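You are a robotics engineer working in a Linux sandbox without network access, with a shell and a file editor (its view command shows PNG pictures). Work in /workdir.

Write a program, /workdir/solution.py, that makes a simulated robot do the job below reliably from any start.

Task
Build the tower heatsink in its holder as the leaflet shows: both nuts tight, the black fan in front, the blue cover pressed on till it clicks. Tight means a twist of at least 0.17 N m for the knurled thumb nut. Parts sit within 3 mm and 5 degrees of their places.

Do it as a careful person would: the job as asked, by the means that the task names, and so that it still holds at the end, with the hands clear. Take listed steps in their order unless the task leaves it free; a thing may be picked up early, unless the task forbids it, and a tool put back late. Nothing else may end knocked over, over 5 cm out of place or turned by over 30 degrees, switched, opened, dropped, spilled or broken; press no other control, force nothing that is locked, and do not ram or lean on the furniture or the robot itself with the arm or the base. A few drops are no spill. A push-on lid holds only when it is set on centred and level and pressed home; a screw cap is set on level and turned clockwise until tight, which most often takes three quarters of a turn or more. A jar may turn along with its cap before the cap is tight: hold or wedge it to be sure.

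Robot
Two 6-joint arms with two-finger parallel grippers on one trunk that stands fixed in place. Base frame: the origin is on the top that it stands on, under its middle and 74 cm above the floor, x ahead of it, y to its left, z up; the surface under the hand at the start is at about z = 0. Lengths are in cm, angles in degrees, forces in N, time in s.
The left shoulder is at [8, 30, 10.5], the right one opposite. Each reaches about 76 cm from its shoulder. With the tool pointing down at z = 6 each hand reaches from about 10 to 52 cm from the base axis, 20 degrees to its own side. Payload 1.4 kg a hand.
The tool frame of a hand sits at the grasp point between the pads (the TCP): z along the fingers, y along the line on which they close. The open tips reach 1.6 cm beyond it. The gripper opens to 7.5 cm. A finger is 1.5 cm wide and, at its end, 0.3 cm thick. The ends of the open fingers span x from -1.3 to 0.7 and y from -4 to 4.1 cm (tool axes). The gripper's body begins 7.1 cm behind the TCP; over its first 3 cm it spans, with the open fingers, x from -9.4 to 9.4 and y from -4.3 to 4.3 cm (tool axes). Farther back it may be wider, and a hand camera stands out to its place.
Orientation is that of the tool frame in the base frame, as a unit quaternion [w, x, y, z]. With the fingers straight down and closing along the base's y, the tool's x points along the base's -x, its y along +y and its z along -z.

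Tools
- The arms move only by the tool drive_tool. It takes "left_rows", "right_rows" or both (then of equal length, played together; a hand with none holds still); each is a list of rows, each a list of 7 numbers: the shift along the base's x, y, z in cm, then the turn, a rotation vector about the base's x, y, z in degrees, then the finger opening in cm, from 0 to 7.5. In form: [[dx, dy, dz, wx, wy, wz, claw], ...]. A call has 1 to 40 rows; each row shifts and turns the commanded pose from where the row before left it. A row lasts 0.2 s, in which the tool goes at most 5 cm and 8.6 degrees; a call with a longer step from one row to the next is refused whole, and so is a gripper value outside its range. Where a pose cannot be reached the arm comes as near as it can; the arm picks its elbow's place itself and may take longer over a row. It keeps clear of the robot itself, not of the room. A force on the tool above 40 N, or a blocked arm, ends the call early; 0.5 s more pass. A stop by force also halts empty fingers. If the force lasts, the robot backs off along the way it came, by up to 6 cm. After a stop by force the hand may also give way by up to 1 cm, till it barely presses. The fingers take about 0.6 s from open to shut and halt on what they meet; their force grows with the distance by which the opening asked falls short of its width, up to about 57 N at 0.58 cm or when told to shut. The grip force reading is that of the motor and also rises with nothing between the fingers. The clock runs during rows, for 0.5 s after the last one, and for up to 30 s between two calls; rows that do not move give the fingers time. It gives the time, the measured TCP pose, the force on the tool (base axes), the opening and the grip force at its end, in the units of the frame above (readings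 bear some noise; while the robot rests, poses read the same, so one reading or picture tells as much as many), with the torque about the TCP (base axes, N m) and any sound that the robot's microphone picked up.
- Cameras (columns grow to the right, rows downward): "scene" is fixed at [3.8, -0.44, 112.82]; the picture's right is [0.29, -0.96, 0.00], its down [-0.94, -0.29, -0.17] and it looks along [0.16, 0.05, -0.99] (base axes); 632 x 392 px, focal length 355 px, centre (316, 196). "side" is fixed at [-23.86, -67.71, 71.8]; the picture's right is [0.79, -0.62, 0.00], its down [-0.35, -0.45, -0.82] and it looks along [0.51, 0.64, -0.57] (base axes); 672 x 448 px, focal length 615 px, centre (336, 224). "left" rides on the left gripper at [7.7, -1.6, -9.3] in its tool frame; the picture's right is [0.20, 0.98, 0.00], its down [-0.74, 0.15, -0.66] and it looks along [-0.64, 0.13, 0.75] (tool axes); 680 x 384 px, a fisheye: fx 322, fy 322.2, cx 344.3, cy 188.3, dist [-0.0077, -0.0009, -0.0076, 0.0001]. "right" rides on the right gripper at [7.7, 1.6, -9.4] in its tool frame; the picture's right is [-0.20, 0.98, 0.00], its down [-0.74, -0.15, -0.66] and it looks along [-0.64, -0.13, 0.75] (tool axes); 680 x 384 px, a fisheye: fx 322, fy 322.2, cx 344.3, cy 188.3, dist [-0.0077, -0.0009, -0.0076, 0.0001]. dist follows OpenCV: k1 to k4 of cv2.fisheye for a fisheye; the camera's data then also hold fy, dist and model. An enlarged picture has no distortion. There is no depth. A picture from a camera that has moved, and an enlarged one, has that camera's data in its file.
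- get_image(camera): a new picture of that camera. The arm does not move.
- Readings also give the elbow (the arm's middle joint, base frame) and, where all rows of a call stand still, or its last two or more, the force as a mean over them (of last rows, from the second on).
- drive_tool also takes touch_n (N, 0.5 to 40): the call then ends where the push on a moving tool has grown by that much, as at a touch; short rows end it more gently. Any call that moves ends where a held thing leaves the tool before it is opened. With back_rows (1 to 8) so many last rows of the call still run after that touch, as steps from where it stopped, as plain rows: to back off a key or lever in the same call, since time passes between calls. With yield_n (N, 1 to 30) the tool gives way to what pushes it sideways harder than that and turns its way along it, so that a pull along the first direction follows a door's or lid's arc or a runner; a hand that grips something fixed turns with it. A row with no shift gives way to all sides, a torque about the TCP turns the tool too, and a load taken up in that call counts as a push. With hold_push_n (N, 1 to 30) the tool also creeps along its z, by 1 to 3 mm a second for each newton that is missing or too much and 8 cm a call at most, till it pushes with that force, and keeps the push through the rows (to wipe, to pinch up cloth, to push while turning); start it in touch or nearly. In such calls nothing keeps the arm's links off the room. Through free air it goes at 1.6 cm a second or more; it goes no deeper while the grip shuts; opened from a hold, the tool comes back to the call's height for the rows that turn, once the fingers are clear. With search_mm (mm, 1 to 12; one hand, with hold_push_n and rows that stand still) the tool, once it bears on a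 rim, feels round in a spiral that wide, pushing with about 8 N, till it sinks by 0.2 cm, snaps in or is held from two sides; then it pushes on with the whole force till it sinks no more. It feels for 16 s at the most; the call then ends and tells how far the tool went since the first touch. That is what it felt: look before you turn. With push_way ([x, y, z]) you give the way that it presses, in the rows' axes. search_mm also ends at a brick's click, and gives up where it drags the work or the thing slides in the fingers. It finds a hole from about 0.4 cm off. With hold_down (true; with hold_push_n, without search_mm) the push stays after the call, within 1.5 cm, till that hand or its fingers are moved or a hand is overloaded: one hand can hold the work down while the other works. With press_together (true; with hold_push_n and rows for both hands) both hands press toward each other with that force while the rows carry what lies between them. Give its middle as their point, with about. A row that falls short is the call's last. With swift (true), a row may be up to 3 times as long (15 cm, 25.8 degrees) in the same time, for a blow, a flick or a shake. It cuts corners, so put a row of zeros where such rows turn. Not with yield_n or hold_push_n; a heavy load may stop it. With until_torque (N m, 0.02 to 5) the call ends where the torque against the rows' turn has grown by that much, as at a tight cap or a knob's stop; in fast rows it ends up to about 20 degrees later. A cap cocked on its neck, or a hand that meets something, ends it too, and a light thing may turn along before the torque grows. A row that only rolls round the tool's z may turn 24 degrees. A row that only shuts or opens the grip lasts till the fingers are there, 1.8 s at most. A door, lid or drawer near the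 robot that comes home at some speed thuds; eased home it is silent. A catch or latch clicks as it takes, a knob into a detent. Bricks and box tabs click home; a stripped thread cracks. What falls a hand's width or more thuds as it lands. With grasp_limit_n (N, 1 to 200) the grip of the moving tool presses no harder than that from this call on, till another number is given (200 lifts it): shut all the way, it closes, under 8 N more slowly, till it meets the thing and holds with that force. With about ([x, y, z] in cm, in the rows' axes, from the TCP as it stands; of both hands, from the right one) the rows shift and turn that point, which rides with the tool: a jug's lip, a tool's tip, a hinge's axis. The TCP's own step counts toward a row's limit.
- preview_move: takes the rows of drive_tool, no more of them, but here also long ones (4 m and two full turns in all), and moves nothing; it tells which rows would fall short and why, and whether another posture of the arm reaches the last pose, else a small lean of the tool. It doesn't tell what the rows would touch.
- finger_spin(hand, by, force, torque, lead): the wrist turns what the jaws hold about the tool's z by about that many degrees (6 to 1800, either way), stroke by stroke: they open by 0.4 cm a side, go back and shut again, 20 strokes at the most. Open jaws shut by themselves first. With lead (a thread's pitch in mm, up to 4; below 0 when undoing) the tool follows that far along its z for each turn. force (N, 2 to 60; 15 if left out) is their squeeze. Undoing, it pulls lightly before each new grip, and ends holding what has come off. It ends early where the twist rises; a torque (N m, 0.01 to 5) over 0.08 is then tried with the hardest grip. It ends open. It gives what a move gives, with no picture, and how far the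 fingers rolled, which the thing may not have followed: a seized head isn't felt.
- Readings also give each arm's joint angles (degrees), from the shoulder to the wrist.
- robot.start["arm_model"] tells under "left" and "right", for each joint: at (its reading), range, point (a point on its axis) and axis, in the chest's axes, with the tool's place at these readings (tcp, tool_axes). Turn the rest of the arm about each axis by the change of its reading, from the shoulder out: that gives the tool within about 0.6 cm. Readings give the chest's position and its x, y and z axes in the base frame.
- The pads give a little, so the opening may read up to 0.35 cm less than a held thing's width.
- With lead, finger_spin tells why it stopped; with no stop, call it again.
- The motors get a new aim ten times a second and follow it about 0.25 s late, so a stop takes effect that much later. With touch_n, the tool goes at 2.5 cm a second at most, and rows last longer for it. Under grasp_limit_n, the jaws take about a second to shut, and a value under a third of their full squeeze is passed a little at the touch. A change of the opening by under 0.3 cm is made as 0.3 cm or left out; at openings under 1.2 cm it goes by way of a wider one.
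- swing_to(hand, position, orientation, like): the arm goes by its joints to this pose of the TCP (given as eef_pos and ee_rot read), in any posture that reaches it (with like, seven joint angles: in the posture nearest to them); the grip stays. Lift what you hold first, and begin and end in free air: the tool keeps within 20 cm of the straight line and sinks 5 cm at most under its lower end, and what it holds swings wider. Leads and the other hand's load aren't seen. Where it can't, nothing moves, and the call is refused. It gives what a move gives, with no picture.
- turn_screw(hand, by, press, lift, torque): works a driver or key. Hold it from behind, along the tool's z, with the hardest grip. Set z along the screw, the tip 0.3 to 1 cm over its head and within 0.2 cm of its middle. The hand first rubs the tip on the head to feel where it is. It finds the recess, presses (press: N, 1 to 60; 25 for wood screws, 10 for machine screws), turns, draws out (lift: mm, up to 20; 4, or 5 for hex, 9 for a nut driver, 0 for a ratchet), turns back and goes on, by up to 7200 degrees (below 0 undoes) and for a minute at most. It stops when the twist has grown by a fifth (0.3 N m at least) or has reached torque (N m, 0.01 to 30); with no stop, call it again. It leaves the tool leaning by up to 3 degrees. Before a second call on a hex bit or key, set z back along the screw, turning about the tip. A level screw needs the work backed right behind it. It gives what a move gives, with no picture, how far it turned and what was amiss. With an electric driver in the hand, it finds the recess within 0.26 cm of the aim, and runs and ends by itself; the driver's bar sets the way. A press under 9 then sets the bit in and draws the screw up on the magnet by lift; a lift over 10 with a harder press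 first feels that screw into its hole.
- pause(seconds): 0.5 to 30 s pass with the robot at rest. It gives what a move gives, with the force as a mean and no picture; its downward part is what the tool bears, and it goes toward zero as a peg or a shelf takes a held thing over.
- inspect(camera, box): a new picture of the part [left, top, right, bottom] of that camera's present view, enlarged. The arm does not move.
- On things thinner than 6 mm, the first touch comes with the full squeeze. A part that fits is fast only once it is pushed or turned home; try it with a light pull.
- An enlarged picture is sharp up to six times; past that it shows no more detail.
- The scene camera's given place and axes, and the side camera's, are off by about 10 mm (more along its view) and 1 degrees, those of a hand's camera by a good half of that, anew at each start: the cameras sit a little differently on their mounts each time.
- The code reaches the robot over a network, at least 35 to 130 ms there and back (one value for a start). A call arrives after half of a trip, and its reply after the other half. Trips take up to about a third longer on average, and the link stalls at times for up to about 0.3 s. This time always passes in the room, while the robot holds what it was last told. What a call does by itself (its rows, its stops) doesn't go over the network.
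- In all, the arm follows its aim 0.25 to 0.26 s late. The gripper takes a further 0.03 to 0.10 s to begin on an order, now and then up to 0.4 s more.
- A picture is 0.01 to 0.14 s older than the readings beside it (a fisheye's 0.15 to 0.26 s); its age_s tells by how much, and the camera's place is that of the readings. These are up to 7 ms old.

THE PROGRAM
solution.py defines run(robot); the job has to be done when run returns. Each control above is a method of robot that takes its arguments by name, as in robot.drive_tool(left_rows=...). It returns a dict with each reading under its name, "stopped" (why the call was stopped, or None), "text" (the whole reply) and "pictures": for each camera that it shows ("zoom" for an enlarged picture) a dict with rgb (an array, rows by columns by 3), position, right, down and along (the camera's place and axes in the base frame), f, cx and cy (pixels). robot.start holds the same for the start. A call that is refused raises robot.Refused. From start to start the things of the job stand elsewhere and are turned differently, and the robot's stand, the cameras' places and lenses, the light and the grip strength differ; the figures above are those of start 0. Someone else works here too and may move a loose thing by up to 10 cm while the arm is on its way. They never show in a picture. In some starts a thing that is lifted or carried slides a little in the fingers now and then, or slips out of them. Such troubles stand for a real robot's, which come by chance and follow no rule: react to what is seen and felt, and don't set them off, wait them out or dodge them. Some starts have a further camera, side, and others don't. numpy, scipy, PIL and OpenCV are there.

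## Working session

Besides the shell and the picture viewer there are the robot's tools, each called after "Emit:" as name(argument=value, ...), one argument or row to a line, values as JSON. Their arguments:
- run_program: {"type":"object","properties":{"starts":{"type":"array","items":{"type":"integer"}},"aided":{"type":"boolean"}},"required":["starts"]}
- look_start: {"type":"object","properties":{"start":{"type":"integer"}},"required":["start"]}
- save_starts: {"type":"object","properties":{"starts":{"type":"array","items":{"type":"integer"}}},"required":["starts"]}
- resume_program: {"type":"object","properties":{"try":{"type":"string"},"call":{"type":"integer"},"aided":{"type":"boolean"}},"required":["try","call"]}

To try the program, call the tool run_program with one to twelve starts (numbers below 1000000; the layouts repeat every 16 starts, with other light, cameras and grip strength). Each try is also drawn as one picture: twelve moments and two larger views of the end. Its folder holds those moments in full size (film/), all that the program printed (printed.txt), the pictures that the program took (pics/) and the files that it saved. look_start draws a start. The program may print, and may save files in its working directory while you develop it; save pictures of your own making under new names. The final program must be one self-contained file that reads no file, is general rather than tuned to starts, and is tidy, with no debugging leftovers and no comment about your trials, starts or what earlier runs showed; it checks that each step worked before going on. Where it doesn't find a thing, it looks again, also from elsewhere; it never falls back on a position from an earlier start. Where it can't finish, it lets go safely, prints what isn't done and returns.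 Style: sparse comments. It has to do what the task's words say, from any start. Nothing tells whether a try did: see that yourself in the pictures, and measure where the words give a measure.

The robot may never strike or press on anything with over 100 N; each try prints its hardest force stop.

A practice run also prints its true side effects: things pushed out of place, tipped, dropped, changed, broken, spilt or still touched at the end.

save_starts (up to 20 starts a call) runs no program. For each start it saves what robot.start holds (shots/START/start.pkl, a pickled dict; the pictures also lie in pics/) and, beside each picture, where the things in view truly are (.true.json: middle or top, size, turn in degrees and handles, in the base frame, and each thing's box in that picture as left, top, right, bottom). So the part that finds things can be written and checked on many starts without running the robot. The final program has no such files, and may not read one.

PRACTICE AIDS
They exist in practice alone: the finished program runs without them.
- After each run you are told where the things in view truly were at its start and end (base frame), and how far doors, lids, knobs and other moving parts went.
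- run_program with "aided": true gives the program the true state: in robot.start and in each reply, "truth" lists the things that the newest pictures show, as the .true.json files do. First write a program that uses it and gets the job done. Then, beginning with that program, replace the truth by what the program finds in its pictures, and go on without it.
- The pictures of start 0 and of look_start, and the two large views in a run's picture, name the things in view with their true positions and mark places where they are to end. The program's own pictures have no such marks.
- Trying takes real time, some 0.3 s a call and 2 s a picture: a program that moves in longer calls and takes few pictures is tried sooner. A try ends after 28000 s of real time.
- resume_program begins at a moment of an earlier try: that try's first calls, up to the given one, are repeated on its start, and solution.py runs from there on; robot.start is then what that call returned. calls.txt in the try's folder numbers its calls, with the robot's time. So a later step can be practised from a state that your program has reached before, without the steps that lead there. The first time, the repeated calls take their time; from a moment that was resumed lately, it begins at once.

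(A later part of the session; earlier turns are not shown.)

```bash
cd /workdir && ls && wc -l src/*.py dev/*.py && cat src/a_geo.py src/b_shape.py src/c_parts.py
```

```text
__pycache__
build.sh
d1.py
d2.py
d3.py
d4.py
d5.py
d6.py
d7.py
d8.py
dev
last.sh
lg.sh
off.py
old
pics
runs
shots
solution.py
src
start0
tools.py
v
vt.py
vw.py
  104 src/a_geo.py
  142 src/b_shape.py
  187 src/c_parts.py
  186 src/d_fit.py
   62 src/e_chain.py
  262 src/f_arm.py
  160 src/g_find.py
  164 src/h_bench.py
  262 src/i_hands.py
  160 src/j_steps.py
   55 dev/base.py
   14 dev/draw.py
   17 dev/park.py
   14 dev/t.py
   12 dev/t2.py
 1801 total
"""Builds the tower heatsink. Lengths are in cm, angles in degrees, poses are 4x4 matrices."""
import functools
import itertools

import cv2
import numpy as np
from scipy.sparse.csgraph import dijkstra
from scipy.spatial.transform import Rotation

X, Y, Z = np.eye(3)


# ---------------------------------------------------------------- poses

def pose(p=(0, 0, 0), turn=(0, 0, 0)):
    T = np.eye(4)
    T[:3, :3] = cv2.Rodrigues(np.radians(np.asarray(turn, float)))[0]
    T[:3, 3] = p
    return T


def flat(x, y, z=0.0, yaw=0.0):
    return pose((x, y, z), (0, 0, yaw))


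def inv(T):
    return np.linalg.inv(T)


def carry(T, P):
    P = np.asarray(P, float) @ T[..., :3, :3].swapaxes(-1, -2)
    return P + (T[:3, 3] if T.ndim == 2 else T[:, None, :3, 3])


def turn_of(R):
    return Rotation.from_matrix(R[..., :3, :3]).as_rotvec(degrees=True)


def gap(A, B):
    """Shift and turn, in world axes, that take pose B to pose A."""
    turn = turn_of(A[..., :3, :3] @ B[..., :3, :3].swapaxes(-1, -2))
    return np.concatenate([A[..., :3, 3] - B[..., :3, 3], turn], -1)


def nudge(T, d):
    d = np.array(d, float)
    out = np.broadcast_to(T, np.broadcast_shapes(T.shape, d.shape[:-1] + (4, 4))).copy()
    out[..., :3, :3] = Rotation.from_rotvec(d[..., 3:], degrees=True).as_matrix() @ out[..., :3, :3]
    out[..., :3, 3] += d[..., :3]
    return out


def raised(T, height):
    return pose((0, 0, height)) @ T


def tool_at(p, yaw=0.0, pitch=0.0):
    """Fingers down with the camera toward -x, leant by pitch toward the camera, then turned by yaw."""
    return flat(*p, yaw) @ pose(turn=(0, -pitch, 0)) @ np.diag([-1.0, 1, -1, 1])


def spread(slack, axes=None):
    """Covariance of a pose that may be off by slack along and about the given axes."""
    R = np.eye(6) if axes is None else np.kron(np.eye(2), axes[:3, :3])
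    return R @ np.diag(np.square(slack) + 1e-8) @ R.T


def lever(offset):
    """Maps a pose's shift and turn to those of a point that rides with it at the offset."""
    A = np.eye(6)
    A[:3, 3:] = np.radians(np.cross(np.eye(3), offset)).T
    return A


def yaw_of(T):
    return np.degrees(np.arctan2(T[1, 0] - T[0, 1], T[0, 0] + T[1, 1]))


def tilt_of(T):
    return np.degrees(np.arccos(np.clip(T[2, 2], -1, 1)))


def wrap(angle, period=360):
    return (angle + period / 2) % period - period / 2


def norm(v):
    return np.linalg.norm(v, axis=-1)


def unit(v):
    v = np.asarray(v, float)
    return v / (norm(v)[..., None] + 1e-12)


def across(axis):
    a = unit(np.cross(axis, X if abs(axis[0]) < 0.8 else Y))
    return a, np.cross(axis, a)


def lattice(x, y, z, n=5):
    return np.array(list(itertools.product(*(np.linspace(*span, n) if np.ndim(span) else [span] for span in (x, y, z)))))


# ---------------------------------------------------------------- shapes

class Shape:
    """A union of convex solids, with the lines that it shows to a camera."""

    def __init__(self, spacing=0.2):
        self.spacing, self.creases = spacing, 0.7
        self.solids, self.lines, self.rods, self.corners = [], [], [], []

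    def count(self, length):
        return max(2, int(length / self.spacing + 0.37))

    def line(self, a, b, n1=Z, n2=None, weight=1.0):
        """An edge between faces with the normals n1 and n2, or a line drawn on the face n1."""
        a, b = np.array(a, float), np.array(b, float)
        n = self.count(norm(b - a))
        P = a + np.outer((np.arange(n) + 0.5) / n, b - a)
        self.add(P, unit(b - a), n1, n1 if n2 is None else n2, weight)

    def add(self, P, tangent, n1, n2, weight):
        parts = [np.broadcast_to(v, P.shape) for v in (P, tangent, n1, n2)]
        self.lines.append(np.column_stack(parts + [np.full(len(P), weight)]))

    def outline(self, corners, normal=Z, weight=1.0):
        for a, b in zip(corners, np.roll(corners, 1, 0)):
            self.line(a, b, normal, weight=weight)

    def circle(self, centre, r, normal=Z, rim=False, weight=1.0):
        a, b = across(normal)
        n = max(12, self.count(2 * np.pi * r))
        t = np.arange(n) * 2 * np.pi / n
        out = np.outer(np.cos(t), a) + np.outer(np.sin(t), b)
        self.add(np.array(centre) + r * out, np.cross(normal, out), normal, out if rim else normal, weight)

    def solid(self, planes, weight=1.0):
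        planes = np.array(planes, float)
        planes /= norm(planes[:, :3])[:, None]
        self.solids.append(planes)
        A, d = planes[:, :3], planes[:, 3]
        trios = np.array(list(itertools.combinations(range(len(A)), 3)))
        trios = trios[abs(np.linalg.det(A[trios])) > 1e-3]
        corners = np.linalg.solve(A[trios], d[trios][..., None])[..., 0]
        self.corners.append(corners[(corners @ A.T < d + 1e-6).all(1)])
        for i, j in itertools.combinations(range(len(A)) if weight else (), 2):
            t = np.cross(A[i], A[j])
            if norm(t) < 0.1:
                continue
            p = np.linalg.solve([A[i], A[j], t], [d[i], d[j], 0])
            t = unit(t)
            rate, room = A @ t, d - A @ p
            if (room[abs(rate) < 1e-6] < -1e-6).any():
                continue
            lo = (room[rate < -1e-6] / rate[rate < -1e-6]).max()
            hi = (room[rate > 1e-6] / rate[rate > 1e-6]).min()
            if hi - lo > 0.33:
                self.line(p + lo * t, p + hi * t, A[i], A[j], weight)

    def box(self, x, y, z, top=(0, 0), corner=0.0, weight=1.0):
        """top: bevels of the upper edges that face x and y; corner: bevel of the upright edges."""
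        spans = [sorted(v) for v in (x, y, z)]
        faces = [[np.r_[-axis, -lo], np.r_[axis, hi]] for axis, (lo, hi) in zip((X, Y, Z), spans)]
        planes = [f for pair in faces for f in pair]
        for side, cut in zip(faces, top):
            planes += [f + faces[2][1] - [0, 0, 0, cut] for f in side if cut]
        planes += [f + g - [0, 0, 0, corner] for f in faces[0] for g in faces[1] if corner]
        self.solid(planes, weight)

    def rod(self, a, b, ra, rb=None, ends=(False, False), weight=1.0):
        a, b, rb = np.array(a, float), np.array(b, float), ra if rb is None else rb
        axis, length = unit(b - a), norm(b - a)
        u, v = across(axis)
        planes = [np.r_[-axis, -axis @ a], np.r_[axis, axis @ b]]
        for t in np.arange(8) * np.pi / 4:
            n = u * np.cos(t) + v * np.sin(t) + axis * 0.92 * (ra - rb) / length
            planes.append(np.r_[n, n @ a + 0.92 * ra])
        self.solid(planes, 0)
        if weight:
            n = self.count(length)
            t = (np.arange(n) + 0.5) / n
            slope = np.full(n, (ra - rb) / length)
            self.rods.append(np.c_[a + np.outer(t, b - a), np.tile(axis, (n, 1)), ra + t * (rb - ra), slope,
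                                   np.full(n, weight)])
        for shown, centre, r, normal in zip(ends, (a, b), (ra, rb), (-axis, axis)):
            if shown:
                self.circle(centre, r, normal, rim=True, weight=weight)

    def done(self):
        self.lines = np.vstack(self.lines + [np.zeros((0, 13))])
        self.rods = np.vstack(self.rods + [np.zeros((0, 9))])
        self.planes = np.vstack(self.solids)
        self.starts = np.cumsum([0] + [len(s) for s in self.solids[:-1]])
        corners = np.vstack(self.corners)
        self.low, self.high = corners.min(0), corners.max(0)
        self.frame = np.array(list(itertools.product(*zip(self.low, self.high))))
        skin = np.vstack([corners, self.lines[:, :3], self.rods[:, :3]])
        self.skin = skin[np.unique(np.floor(skin / 0.9), axis=0, return_index=True)[1]]
        return self

    def edges(self, eye):
        """Points, tangents and weights of all lines; those turned away from the eye weigh nothing."""
        L = self.lines
        ray = unit(eye - L[:, :3])
        f1, f2 = (ray * L[:, 6:9]).sum(1), (ray * L[:, 9:12]).sum(1)
        bend = (L[:, 6:9] * L[:, 9:12]).sum(1)
        front = np.minimum(f1, f2)
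        crease = self.creases * ((bend < 0.5) & (front > 0))
        weight = np.where(f1 * f2 < 0, 1.0, np.where(bend > 0.99, front > 0.15, crease))
        points, tangents, weights = [L[:, :3]], [L[:, 3:6]], [weight * L[:, 12]]
        centre, axis, r, slope, w = self.rods[:, :3], self.rods[:, 3:6], *self.rods[:, 6:].T
        ray = eye - centre
        height = (ray * axis).sum(1)
        ray = ray - height[:, None] * axis
        cos = (r - slope * height) / (norm(ray) + 1e-9)
        for side in (1, -1):
            sin = side * np.sqrt(np.clip(1 - cos ** 2, 0, 1))
            out = cos[:, None] * unit(ray) + sin[:, None] * np.cross(axis, unit(ray))
            points.append(centre + r[:, None] * out)
            tangents.append(unit(axis - slope[:, None] * out))
            weights.append(w * (abs(cos) < 0.95))
        return np.vstack(points), np.vstack(tangents), np.concatenate(weights)

    def hides(self, eye, P, grow=-0.012):
        A, d = self.planes[:, :3], self.planes[:, 3] + grow
        room = (d - A @ eye).astype(np.float32)
        rate = ((P - eye) @ A.T).astype(np.float32)
        rate[abs(rate) < 1e-9] = 1e-9
        t = room / rate
        enter = np.maximum.reduceat(np.where(rate < 0, t, 0), self.starts, 1)
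        leave = np.minimum.reduceat(np.where(rate > 0, np.minimum(t, 1), 1), self.starts, 1)
        return (np.maximum(enter, 0) < leave).any(1)

    def distance(self, P, within):
        """A lower bound of each point's distance from the shape; it is tight only within the given distances."""
        out = norm(np.maximum(np.maximum(self.low - P, P - self.high), 0))
        near = out < within
        if near.any():
            over = P[near] @ self.planes[:, :3].T - self.planes[:, 3]
            over = np.maximum.reduceat(over, self.starts, 1).min(1)
            out[near] = np.where(over < 0, over, np.maximum(over, out[near]))
        return out


# ---------------------------------------------------------------- the parts
# Each has its origin under its middle and the holder's axes when in place: x from front to back, z up.

SIDES = (-1, 1)
PLATE, COMB_TOP, PITCH, STUD_X, LEG_Y = 0.8, 4.8, 1.5, 4.2, 2.9
PIPE_R, PIPE_H, RACK_PLATE, RACK_PITCH = 0.395, 12.5, 0.7, 4.0
PACK_H, NUT_H, NUT_R, STUD_H, FAN_X = 2.0, 1.25, 1.08, 3.1, 3.33
TIP = 1.4


def make_holder():
    s = Shape()
    s.box((-7.5, 7.5), (-7, 7), (0.1, PLATE), (0.12, 0.12))
    s.outline([(-7.2, -3, PLATE), (-6.1, -3, PLATE), (-6.1, 3, PLATE), (-7.2, 3, PLATE)], weight=1.5)
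    bevel = (0.23, 0.23)
    for i in SIDES:
        for j in SIDES:
            s.circle((i * 6.8, j * 6.3, PLATE + 0.17), 0.335)
            for a, b in ((0.42, 1.08), (1.92, 2.575)):
                s.box((j * a, j * b), (i * 2.195, i * 3.34), (PLATE, COMB_TOP), bevel, weight=0.5)
        s.box((-2.575, 2.575), (i * 3.34, i * 4), (PLATE, COMB_TOP), bevel, weight=0.5)
        s.box((i * 5.23, i * 5.79), (-1.1, 1.1), (PLATE, 1.37), (0.21, 0.21), weight=0.5)
        s.box((-2, 2), (i * 1.835, i * 2.4), (PLATE, 1.2), (0.21, 0.21), weight=0.3)
    return s.done()


def make_rack():
    s = Shape()
    s.box((-6, 6), (-5.1, 5.1), (0, RACK_PLATE), (0.12, 0.12))
    for i in SIDES:
        for j in SIDES:
            s.circle((i * 5.3, j * 4.4, RACK_PLATE + 0.17), 0.335, weight=2)
            for x in (-RACK_PITCH, 0, RACK_PITCH):
                s.box((x + j * 0.45, x + j * 1.05), (i * 2.2, i * 3.34), (RACK_PLATE, 4.7), (0.23, 0.23), weight=0)
        s.box((-5.05, 5.05), (i * 3.34, i * 4), (RACK_PLATE, 4.7), (0.23, 0.23), weight=0.2)
    return s.done()


def make_base():
    s = Shape(0.15)
    s.box((-2.6, 2.6), (-1.79, 1.79), (0, 0.5))
    for i in SIDES:
        s.box((i * 2.6, i * 5.18), (-1.19, 1.19), (0, 0.39))
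        for a, b in ((0.425, 1.075), (1.925, 2.6)):
            s.box((i * a, i * b), (-1.79, 1.79), (0.5, 1.1), (0.17, 0.17), weight=0.5)
        s.rod((i * STUD_X, 0, 0.39), (i * STUD_X, 0, 1.37), 0.69, ends=(False, True))
        s.rod((i * STUD_X, 0, 1.37), (i * STUD_X, 0, STUD_H - 0.17), 0.245, weight=1.5)
        s.rod((i * STUD_X, 0, STUD_H - 0.17), (i * STUD_X, 0, STUD_H), 0.245, 0.15, ends=(False, True))
    return s.done()


def make_pipe():
    s = Shape()
    for i in SIDES:
        s.rod((0, i * LEG_Y, PIPE_R + 1), (0, i * LEG_Y, PIPE_H - 1), PIPE_R)
        s.rod((0, i * LEG_Y, PIPE_H - 1), (0, i * LEG_Y, PIPE_H), PIPE_R, 0.1, weight=3)
        arc = [(0, i * (LEG_Y - 1 + np.sin(t)), PIPE_R + 1 - np.cos(t)) for t in np.linspace(0, np.pi / 2, 4)]
        for a, b in zip(arc, arc[1:]):
            s.rod(a, b, PIPE_R)
    s.rod((0, 1 - LEG_Y, PIPE_R), (0, LEG_Y - 1, PIPE_R), PIPE_R)
    return s.done()


def make_bar():
    s = Shape(0.15)
    s.box((-5.3, 5.3), (-1.4, 1.4), (0, 0.8), corner=0.4)
    s.box((-2.2, 2.2), (-1.32, 1.32), (0.8, 1.8), weight=0.4)
    for i in SIDES:
        s.circle((i * STUD_X, 0, 0.8), 0.29, weight=2)
    return s.done()


def make_nut():
    s = Shape(0.08)
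    s.rod((0, 0, 0.25), (0, 0, NUT_H), NUT_R, ends=(True, True))
    s.rod((0, 0, 0), (0, 0, 0.25), 0.8, ends=(True, False))
    s.circle((0, 0, NUT_H), 0.28, weight=2)
    return s.done()


def make_pack():
    s = Shape(0.15)
    s.box((-2.6, 2.6), (-3.85, 3.85), (0, PACK_H), weight=0)
    end = [(2.6, 4.2), (2.14, 4.2), (2.14, 3.85), (1.66, 3.85), (1.66, 4.2)]
    end = [(-x, y) for x, y in end] + end[::-1]
    for i in SIDES:
        for x in ((-2.6, -2.14), (-1.66, 1.66), (2.14, 2.6)):
            s.box(x, (i * 3.85, i * 4.2), (0, PACK_H), weight=0)
        for x in (-PITCH, 0, PITCH):
            s.circle((x, i * LEG_Y, PACK_H), 0.412, weight=1.5)
        for j in SIDES:
            s.line((i * 2.6, j * 4.2, 0), (i * 2.6, j * 4.2, PACK_H), i * X, j * Y, 0.5)
    ring = np.array([(i * x, i * y) for i in SIDES for x, y in end])
    for a, b in zip(ring, np.roll(ring, -1, 0)):
        out = unit([a[1] - b[1], b[0] - a[0], 0])
        s.line((*a, PACK_H), (*b, PACK_H), Z, out)
        if norm(a - b) > 1:
            s.line((*a, 0), (*b, 0), -Z, out, 0.4)
    return s.done()


def make_fan():
    s = Shape()
    bevels = [(0, i, j, 3.63 + 8 * (j > 0)) for i in SIDES for j in SIDES]
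    s.solid([(-1, 0, 0, 1.85), (1, 0, 0, 0.66), (0, -1, 0, 4), (0, 1, 0, 4), (0, 0, -1, 0), (0, 0, 1, 8)] + bevels)
    for i in SIDES:
        s.box((-0.18, 1.82), (i * 4.26, i * 4.51), (0, 8.03))
        s.box((-0.18, 0.66), (i * 4, i * 4.26), (0, 8), weight=0)
        s.box((0.78, 1.82), (i * 3.74, i * 4.51), (8.03, 8.3))
        s.box((1.25, 1.61), (i * 3.93, i * 4.26), (0, 8.03), weight=0.5)
    s.circle((-1.85, 0, 4), 3.7, -X, weight=0.3)
    s.circle((0.66, 0, 4), 3.7, X, weight=0.3)
    return s.done()


def make_cover():
    s = Shape(0.15)
    s.box((-2.4, 2.4), (-3.6, 3.6), (0, 1.4), (0.08, 0.08))
    return s.done()


def make_leaflet():
    s = Shape(0.6)
    up, out = np.array([0.447, 0, 0.894]), np.array([-0.894, 0, 0.447])
    s.solid([(*out, 0), (*-out, 0.3), (*up, 29.7), (*-up, 0), (*Y, 21), (*-Y, 21)], 0)
    s.outline([-21 * Y, 21 * Y, 21 * Y + 29.7 * up, -21 * Y + 29.7 * up], out)
    return s.done()


def make_block(x, y, z):
    s = Shape(1.0)
    s.box(x, y, z)
    return s.done()


# Sections of a finger in tool axes: z, x of the flat and of the curved side, y of the inner and outer face.
FINGER = np.array([(TIP, 0.62, -0.45, 0, 0.29), (1.1, 0.62, -0.76, 0, 0.36), (0.1, 0.63, -1.67, 0.01, 0.52),
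                   (-1.4, 0.65, -3.0, 0.09, 0.78), (-2.9, 0.67, -4.29, 0.17, 1.39), (-4.4, 0.69, -5.83, 0.3, 2.0),
                   (-5.1, 0.7, -7.2, 0.37, 2.27)])


def finger_sections(opening, side):
    return np.array([[(x, side * (opening / 2 + y), z) for x, y in ((xf, yi), (xf, yo), (xc, yo), (xc, yi))]
                     for z, xf, xc, yi, yo in FINGER])


@functools.cache
def make_fingers(opening):
    s = Shape(0.15)
    for side in SIDES:
        sections = finger_sections(opening, side)
        for a, b in zip(sections, sections[1:]):
            normals = unit(np.cross(np.roll(a, -1, 0) - a, b - a))
            normals *= np.sign((normals * (a - (a + b).mean(0) / 2)).sum(1))[:, None]
            s.solid([(*Z, a[0, 2]), (*-Z, -b[0, 2]), *np.c_[normals, (normals * a).sum(1)]], 0)
            for j in range(4):
                s.line(a[j], b[j], normals[j], normals[j - 1])
                if a[0, 2] == TIP:
                    s.line(a[j], a[(j + 1) % 4], Z, normals[j])
        s.box((-9, 0.7), (side * (opening / 2 + 0.3), side * (opening / 2 + 2.7)), (-7, -5.1), weight=0)
    s.box((-9, 0.8), (-4.7, 4.7), (-9.2, -6.3), weight=0)
    s.creases = 0
    return s.done()


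@functools.cache
def hand_balls(opening, camera_y):
    """Balls (x, y, z, r) in tool axes that stand for the hand."""
    balls = []
    for side in SIDES:
        sections = finger_sections(opening, side)
        foot = sections[-1] + [[0, 0, -1.6], [0, 0.4 * side, -1.6], [-1.9, 0.4 * side, -1.6], [-1.9, 0, -1.6]]
        sections = np.vstack([sections, foot[None]])
        for section in np.vstack([sections, (sections[2:] + sections[1:-1]) / 2]):
            for share in np.linspace(0, 1, int(np.ptp(section[:, 0]) / 1.1) + 2):
                balls += [(*p, 0) for p in share * section[:2] + (1 - share) * section[:1:-1]]
    balls += [(x, y, -8.0, 1.1) for x in (-0.3, -2.9, -5.5, -8) for y in np.linspace(-3.7, 3.7, 6)]
    balls += [(-4.4, 0, z, 3.1) for z in (-11, -14, -17)] + [(-8.2, 0, -10.3, 1.8)]
    balls += [(x, camera_y * (x + 4.4) / 13.6, -11.8, 0.7) for x in np.arange(-1, 8, 1.2)]
    return np.array(balls + [(9.2, camera_y * 1.15, -11.1, 2.0)])


SHAPES = dict(holder=make_holder(), rack=make_rack(), base=make_base(), pipe=make_pipe(), bar=make_bar(),
              nut=make_nut(), pack=make_pack(), fan=make_fan(), cover=make_cover(), leaflet=make_leaflet(),
              carton=make_block((-17, 17), (-9, 9), (0, 9)))
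```

```bash
cd /workdir && cat src/d_fit.py src/e_chain.py
```

```text
# ---------------------------------------------------------------- fitting shapes to pictures

ON_TABLE = spread((3, 3, 0, 0, 0, 20))


class Body:
    """A shape or a camera at a pose; doubt is that pose's covariance, or None where it is taken as known."""

    def __init__(self, shape, T, doubt=None):
        self.shape = shape
        self.expect(T, doubt)

    def expect(self, T, doubt=None):
        self.T, self.prior, self.doubt, self.rest = T.copy(), T.copy(), doubt, doubt

    def corners(self):
        return carry(self.T, self.shape.frame)


class View:
    def __init__(self, picture, camera=None):
        self.picture = picture
        self.rgb = picture["rgb"]
        self.size = np.array(self.rgb.shape[1::-1])
        self.told = np.eye(4)
        axes = np.array([picture["right"], picture["down"], picture["along"]]).T
        self.told[:3, :3] = Rotation.from_matrix(axes).as_matrix()
        self.told[:3, 3] = picture["position"]
        self.camera = camera or Body(None, self.told)
        self.f = np.array([picture["f"], picture.get("fy", picture["f"])])
        self.centre = np.array([picture["cx"], picture["cy"]])
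        self.dist = picture["dist"] if picture.get("model") == "fisheye" else None
        self.screens = []
        self.tensors, self.paints = {}, {}

    def lens(self, Q):
        if self.dist is None:
            return Q[..., :2] / np.maximum(Q[..., 2:], 1e-3) * self.f + self.centre
        r = norm(Q[..., :2]) + 1e-9
        angle = np.arctan2(r, Q[..., 2])
        bent = angle * np.polyval([*self.dist[::-1], 1], np.minimum(angle, 1.25) ** 2)
        return Q[..., :2] * (bent / r)[..., None] * self.f + self.centre

    def project(self, P):
        return self.lens(carry(inv(self.camera.T), P))

    def pixels(self, point):
        """Pixels per cm at a point."""
        return self.f[0] / norm(point - self.camera.T[:3, 3])

    def inside(self, u, margin=3):
        ok = ((u > margin) & (u < self.size - margin)).all(-1)
        return ok if self.dist is None else ok & (norm(u - self.centre) < 1.03 * self.f[0])

    def sample(self, image, u):
        grid = np.clip(u - 0.5, -9, 9999).astype(np.float32).reshape(len(u), -1, 2)
        out = cv2.remap(image, grid, None, cv2.INTER_LINEAR, borderMode=cv2.BORDER_CONSTANT)
        return out.reshape(u.shape[:-1] + image.shape[2:])

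    def tensor(self, blur):
        if blur not in self.tensors:
            image = cv2.GaussianBlur(self.rgb.astype(np.float32), (0, 0), blur)
            gx, gy = (cv2.Scharr(image, -1, *order, scale=np.hypot(blur, 0.8) / 13) for order in ((1, 0), (0, 1)))
            self.tensors[blur] = np.dstack([(gx * gx).sum(2), (gx * gy).sum(2), (gy * gy).sum(2)])
        return self.tensors[blur]

    def contrast(self, u, normal, blur):
        """Height of the colour step across the given normals."""
        J = self.sample(self.tensor(blur), u)
        nx, ny = normal[..., 0], normal[..., 1]
        along = J[..., 0] * nx * nx + 2 * J[..., 1] * nx * ny + J[..., 2] * ny * ny
        return np.sqrt(np.maximum(along - 3 * (J[..., 0] + J[..., 2] - along), 0))


class Trace:
    """The lines of a body that one view shows."""

    def __init__(self, view, body, others=()):
        self.view, self.body = view, body
        eye = view.camera.T[:3, 3]
        P, tangent, weight = body.shape.edges(carry(inv(body.T), eye))
        world = carry(body.T, P)
        keep = np.flatnonzero((weight > 0) & view.inside(view.project(world)))
        screens = [(b.shape, b.T, -0.012) for b in {body, *others}]
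        screens += [(shape, view.camera.T @ T, 0.08) for shape, T in view.screens]
        for shape, T, grow in screens:
            if len(keep):
                keep = keep[~shape.hides(carry(inv(T), eye), carry(inv(T), world[keep]), grow)]
        self.index, self.P, self.tangent, self.weight = keep, P[keep], tangent[keep], weight[keep]
        self.place()

    def place(self):
        self.world = carry(self.body.T, self.P)
        self.u = self.view.project(self.world)
        step = self.view.project(carry(self.body.T, self.P + 0.01 * self.tangent)) - self.u
        self.normal = unit(step[:, ::-1] * [1, -1])

    def search(self, reach):
        """Finds the picture's edges within reach pixels of each point."""
        blur = 0.8 if reach < 7 else 1.5 if reach < 16 else 2.5
        offsets = np.linspace(-reach - 1, reach + 1, 2 * min(int(2 * reach) + 2, 24) + 1)
        c = self.view.contrast(self.u[:, None] + offsets[:, None] * self.normal[:, None], self.normal[:, None], blur)
        left, mid, right = c[:, :-2], c[:, 1:-1], c[:, 2:]
        peak = (mid > left) & (mid >= right) & (mid > 6)
        shift = 0.5 * (left - right) / np.minimum(left - 2 * mid + right, -1e-6)
        self.found = offsets[1:-1] + np.clip(shift, -1, 1) * (offsets[1] - offsets[0])
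        self.strength = peak * mid ** 2 / (mid ** 2 + 20 ** 2)
        self.step = peak * mid
        self.u0, self.normal0 = self.u, self.normal

    def match(self, width):
        """Each point's signed distance from its best edge, and how much it counts."""
        miss = self.found - ((self.u - self.u0) * self.normal0).sum(1)[:, None]
        near = 1 / (1 + (miss / width) ** 2) ** 2
        best = np.arange(len(miss)), (near * self.strength * np.sqrt(self.step)).argmax(1)
        return miss[best], (near * self.strength)[best]

    def slopes(self):
        """Pixels across each line per cm that its point moves."""
        moved = self.view.project(self.world[:, None] + 0.01 * np.eye(3)) - self.u[:, None]
        return (moved * self.normal0[:, None]).sum(2) / 0.01


def fit(views, bodies, reach=0.4, others=()):
    """Moves doubtful bodies and cameras till the lines lie on the pictures' edges; rest is the doubt that is left."""
    movers = [b for b in dict.fromkeys([*bodies, *(v.camera for v in views)]) if b.doubt is not None]
    slots, n = {b: slice(6 * k, 6 * k + 6) for k, b in enumerate(movers)}, 6 * len(movers)
    stiff = np.zeros((n, n))
    for b in movers:
        stiff[slots[b], slots[b]] = np.linalg.inv(b.doubt)
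    for shrink in (1, 0.6, 0.35, 0.2, 0.1, 0):
        traces = [Trace(v, b, [*bodies, *others]) for v in views for b in bodies if v.camera in slots or b in slots]
        traces = [t for t in traces if len(t.P) >= 8]
        for t in traces:
            t.reach = max(reach * shrink * t.view.pixels(t.world.mean(0)), 2.5)
            t.search(t.reach)
        for share in (0.8, 0.6, 0.45, 0.4):
            H, g = stiff.copy(), stiff @ np.concatenate([gap(b.prior, b.T) for b in movers])
            for t in traces:
                miss, weight = t.match(t.reach * share)
                slopes, J = t.slopes(), np.zeros((len(miss), n))
                for b, sign in ((t.body, 1), (t.view.camera, -1)):
                    if b in slots:
                        J[:, slots[b]] = sign * np.c_[slopes, np.radians(np.cross(t.world - b.T[:3, 3], slopes))]
                weight = weight * t.weight / t.reach ** 2
                H += (J.T * weight) @ J
                g += J.T @ (weight * miss)
            step = np.linalg.solve(H, g)
            for b in movers:
                b.T = nudge(b.T, step[slots[b]])
            for t in traces:
                t.place()
    rest = np.linalg.inv(H)
    for b in movers:
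        b.rest = rest[slots[b], slots[b]]


def agreement(views, body, others=()):
    """The share of a body's visible lines that lie on edges."""
    traces = [t for t in (Trace(v, body, others) for v in views) if len(t.P) >= 8]
    for t in traces:
        t.search(3)
    return sum(t.weight @ t.match(1.5)[1] for t in traces) / (sum(t.weight.sum() for t in traces) + 5)


def fit_widely(views, body, mover, others=(), reach=0.3):
    """Like fit, for one body or camera that may lie too far off its prior; returns the agreement."""
    tries = np.random.default_rng(0).multivariate_normal(np.zeros(6), mover.doubt, 2000)
    poses, scores = nudge(mover.prior, tries), 0.0
    mover.T = mover.prior.copy()
    for t in (Trace(v, body, others) for v in views):
        if len(t.P) >= 8:
            some = slice(None, None, len(t.P) // 100 + 1)
            moved = carry(poses, t.P[some]) if mover is body else carry(mover.T @ inv(poses), t.world[some])
            blur = int(np.clip(0.1 * t.view.pixels(t.world.mean(0)), 2, 5))
            c = t.view.contrast(t.view.project(moved), t.normal[some], blur)
            scores = scores + (c ** 2 / (c ** 2 + 20 ** 2)) @ t.weight[some]
    results = []
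    for T in [mover.prior, *poses[np.argsort(-np.atleast_1d(scores))[:4]]]:
        mover.T = T.copy()
        fit(views, [body], reach, others)
        off = gap(mover.T, mover.prior)
        share = agreement(views, body, others)
        results.append((share - 0.002 * off @ np.linalg.solve(mover.doubt, off), share, mover.T, mover.rest))
    _, share, mover.T, mover.rest = max(results, key=lambda r: r[0])
    return share
# ---------------------------------------------------------------- kinematics

JOINTS = [0, 1, 3, 4, 5, 6]


def spin(axis, angles):
    K = np.cross(np.eye(3), axis)
    a = np.radians(angles)[:, None, None]
    return np.eye(3) + np.sin(a) * K + (1 - np.cos(a)) * K @ K


class Chain:
    """An arm's geometry; every method takes rows of six joint angles or a stack of poses."""

    def __init__(self, start, side):
        model, chest = start["arm_model"][side], np.array(start["chest position"])
        self.at, self.range, points, axes = (np.array(model[k])[JOINTS] for k in ("at", "range", "point", "axis"))
        self.points, self.axes = points + chest, unit(axes)
        self.tool = pose(model["tcp"] + chest, turn_of(np.array(model["tool_axes"]).T))

    def forward(self, q):
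        """The tool's poses, and each joint's point and axis."""
        q = np.atleast_2d(q)
        R, t = np.tile(np.eye(3), (len(q), 1, 1)), np.zeros((len(q), 3))
        points, axes = [], []
        for point, axis, angles in zip(self.points, self.axes, (q - self.at).T):
            points.append(R @ point + t)
            axes.append(R @ axis)
            R = R @ spin(axis, angles)
            t = points[-1] - R @ point
        T = np.tile(np.eye(4), (len(q), 1, 1))
        T[:, :3, :3], T[:, :3, 3] = R, t
        return T @ self.tool, np.stack(points, 1), np.stack(axes, 1)

    def guess(self, T):
        wrist = T @ inv(self.tool) @ np.r_[self.points[5], 1]
        start, out = self.points[5] - self.points[0], wrist[:, :3] - self.points[0]
        swing = np.degrees(np.arctan2(out[:, 1], out[:, 0]) - np.arctan2(start[1], start[0]))
        q = np.tile([0, 35, 75, 60, 90, 0.0], (len(T), 1))
        q[:, 0] = self.at[0] + swing * self.axes[0, 2]
        now, _, axes = self.forward(q)
        a, b = now[:, :3, 1], T[:, :3, 1]
        q[:, 5] = np.degrees(np.arctan2((np.cross(a, b) * axes[:, 5]).sum(1), (a * b).sum(1)))
        return q

    def solve(self, T, seed):
        """Joint angles for the poses, and whether they reach them."""
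        q = np.broadcast_to(seed, (len(T), 6)).copy()
        busy = np.arange(len(T))
        for _ in range(25):
            now, points, axes = self.forward(q[busy])
            miss = gap(T[busy], now) * np.repeat([1, np.radians(20)], 3)
            J = np.concatenate([np.cross(axes, now[:, None, :3, 3] - points), 20 * axes], 2)
            step = np.degrees(np.linalg.solve(J @ J.swapaxes(1, 2) + 0.2 * np.eye(6), J @ miss[..., None])[..., 0])
            q[busy] += step * np.minimum(1, 20 / (abs(step).max(1, keepdims=True) + 1e-9))
            busy = busy[norm(miss) > 0.01]
            if not len(busy):
                break
        return q, ~np.isin(np.arange(len(T)), busy)

    def room(self, q):
        return np.minimum(q - self.range[:, 0], self.range[:, 1] - q).min(-1)
```

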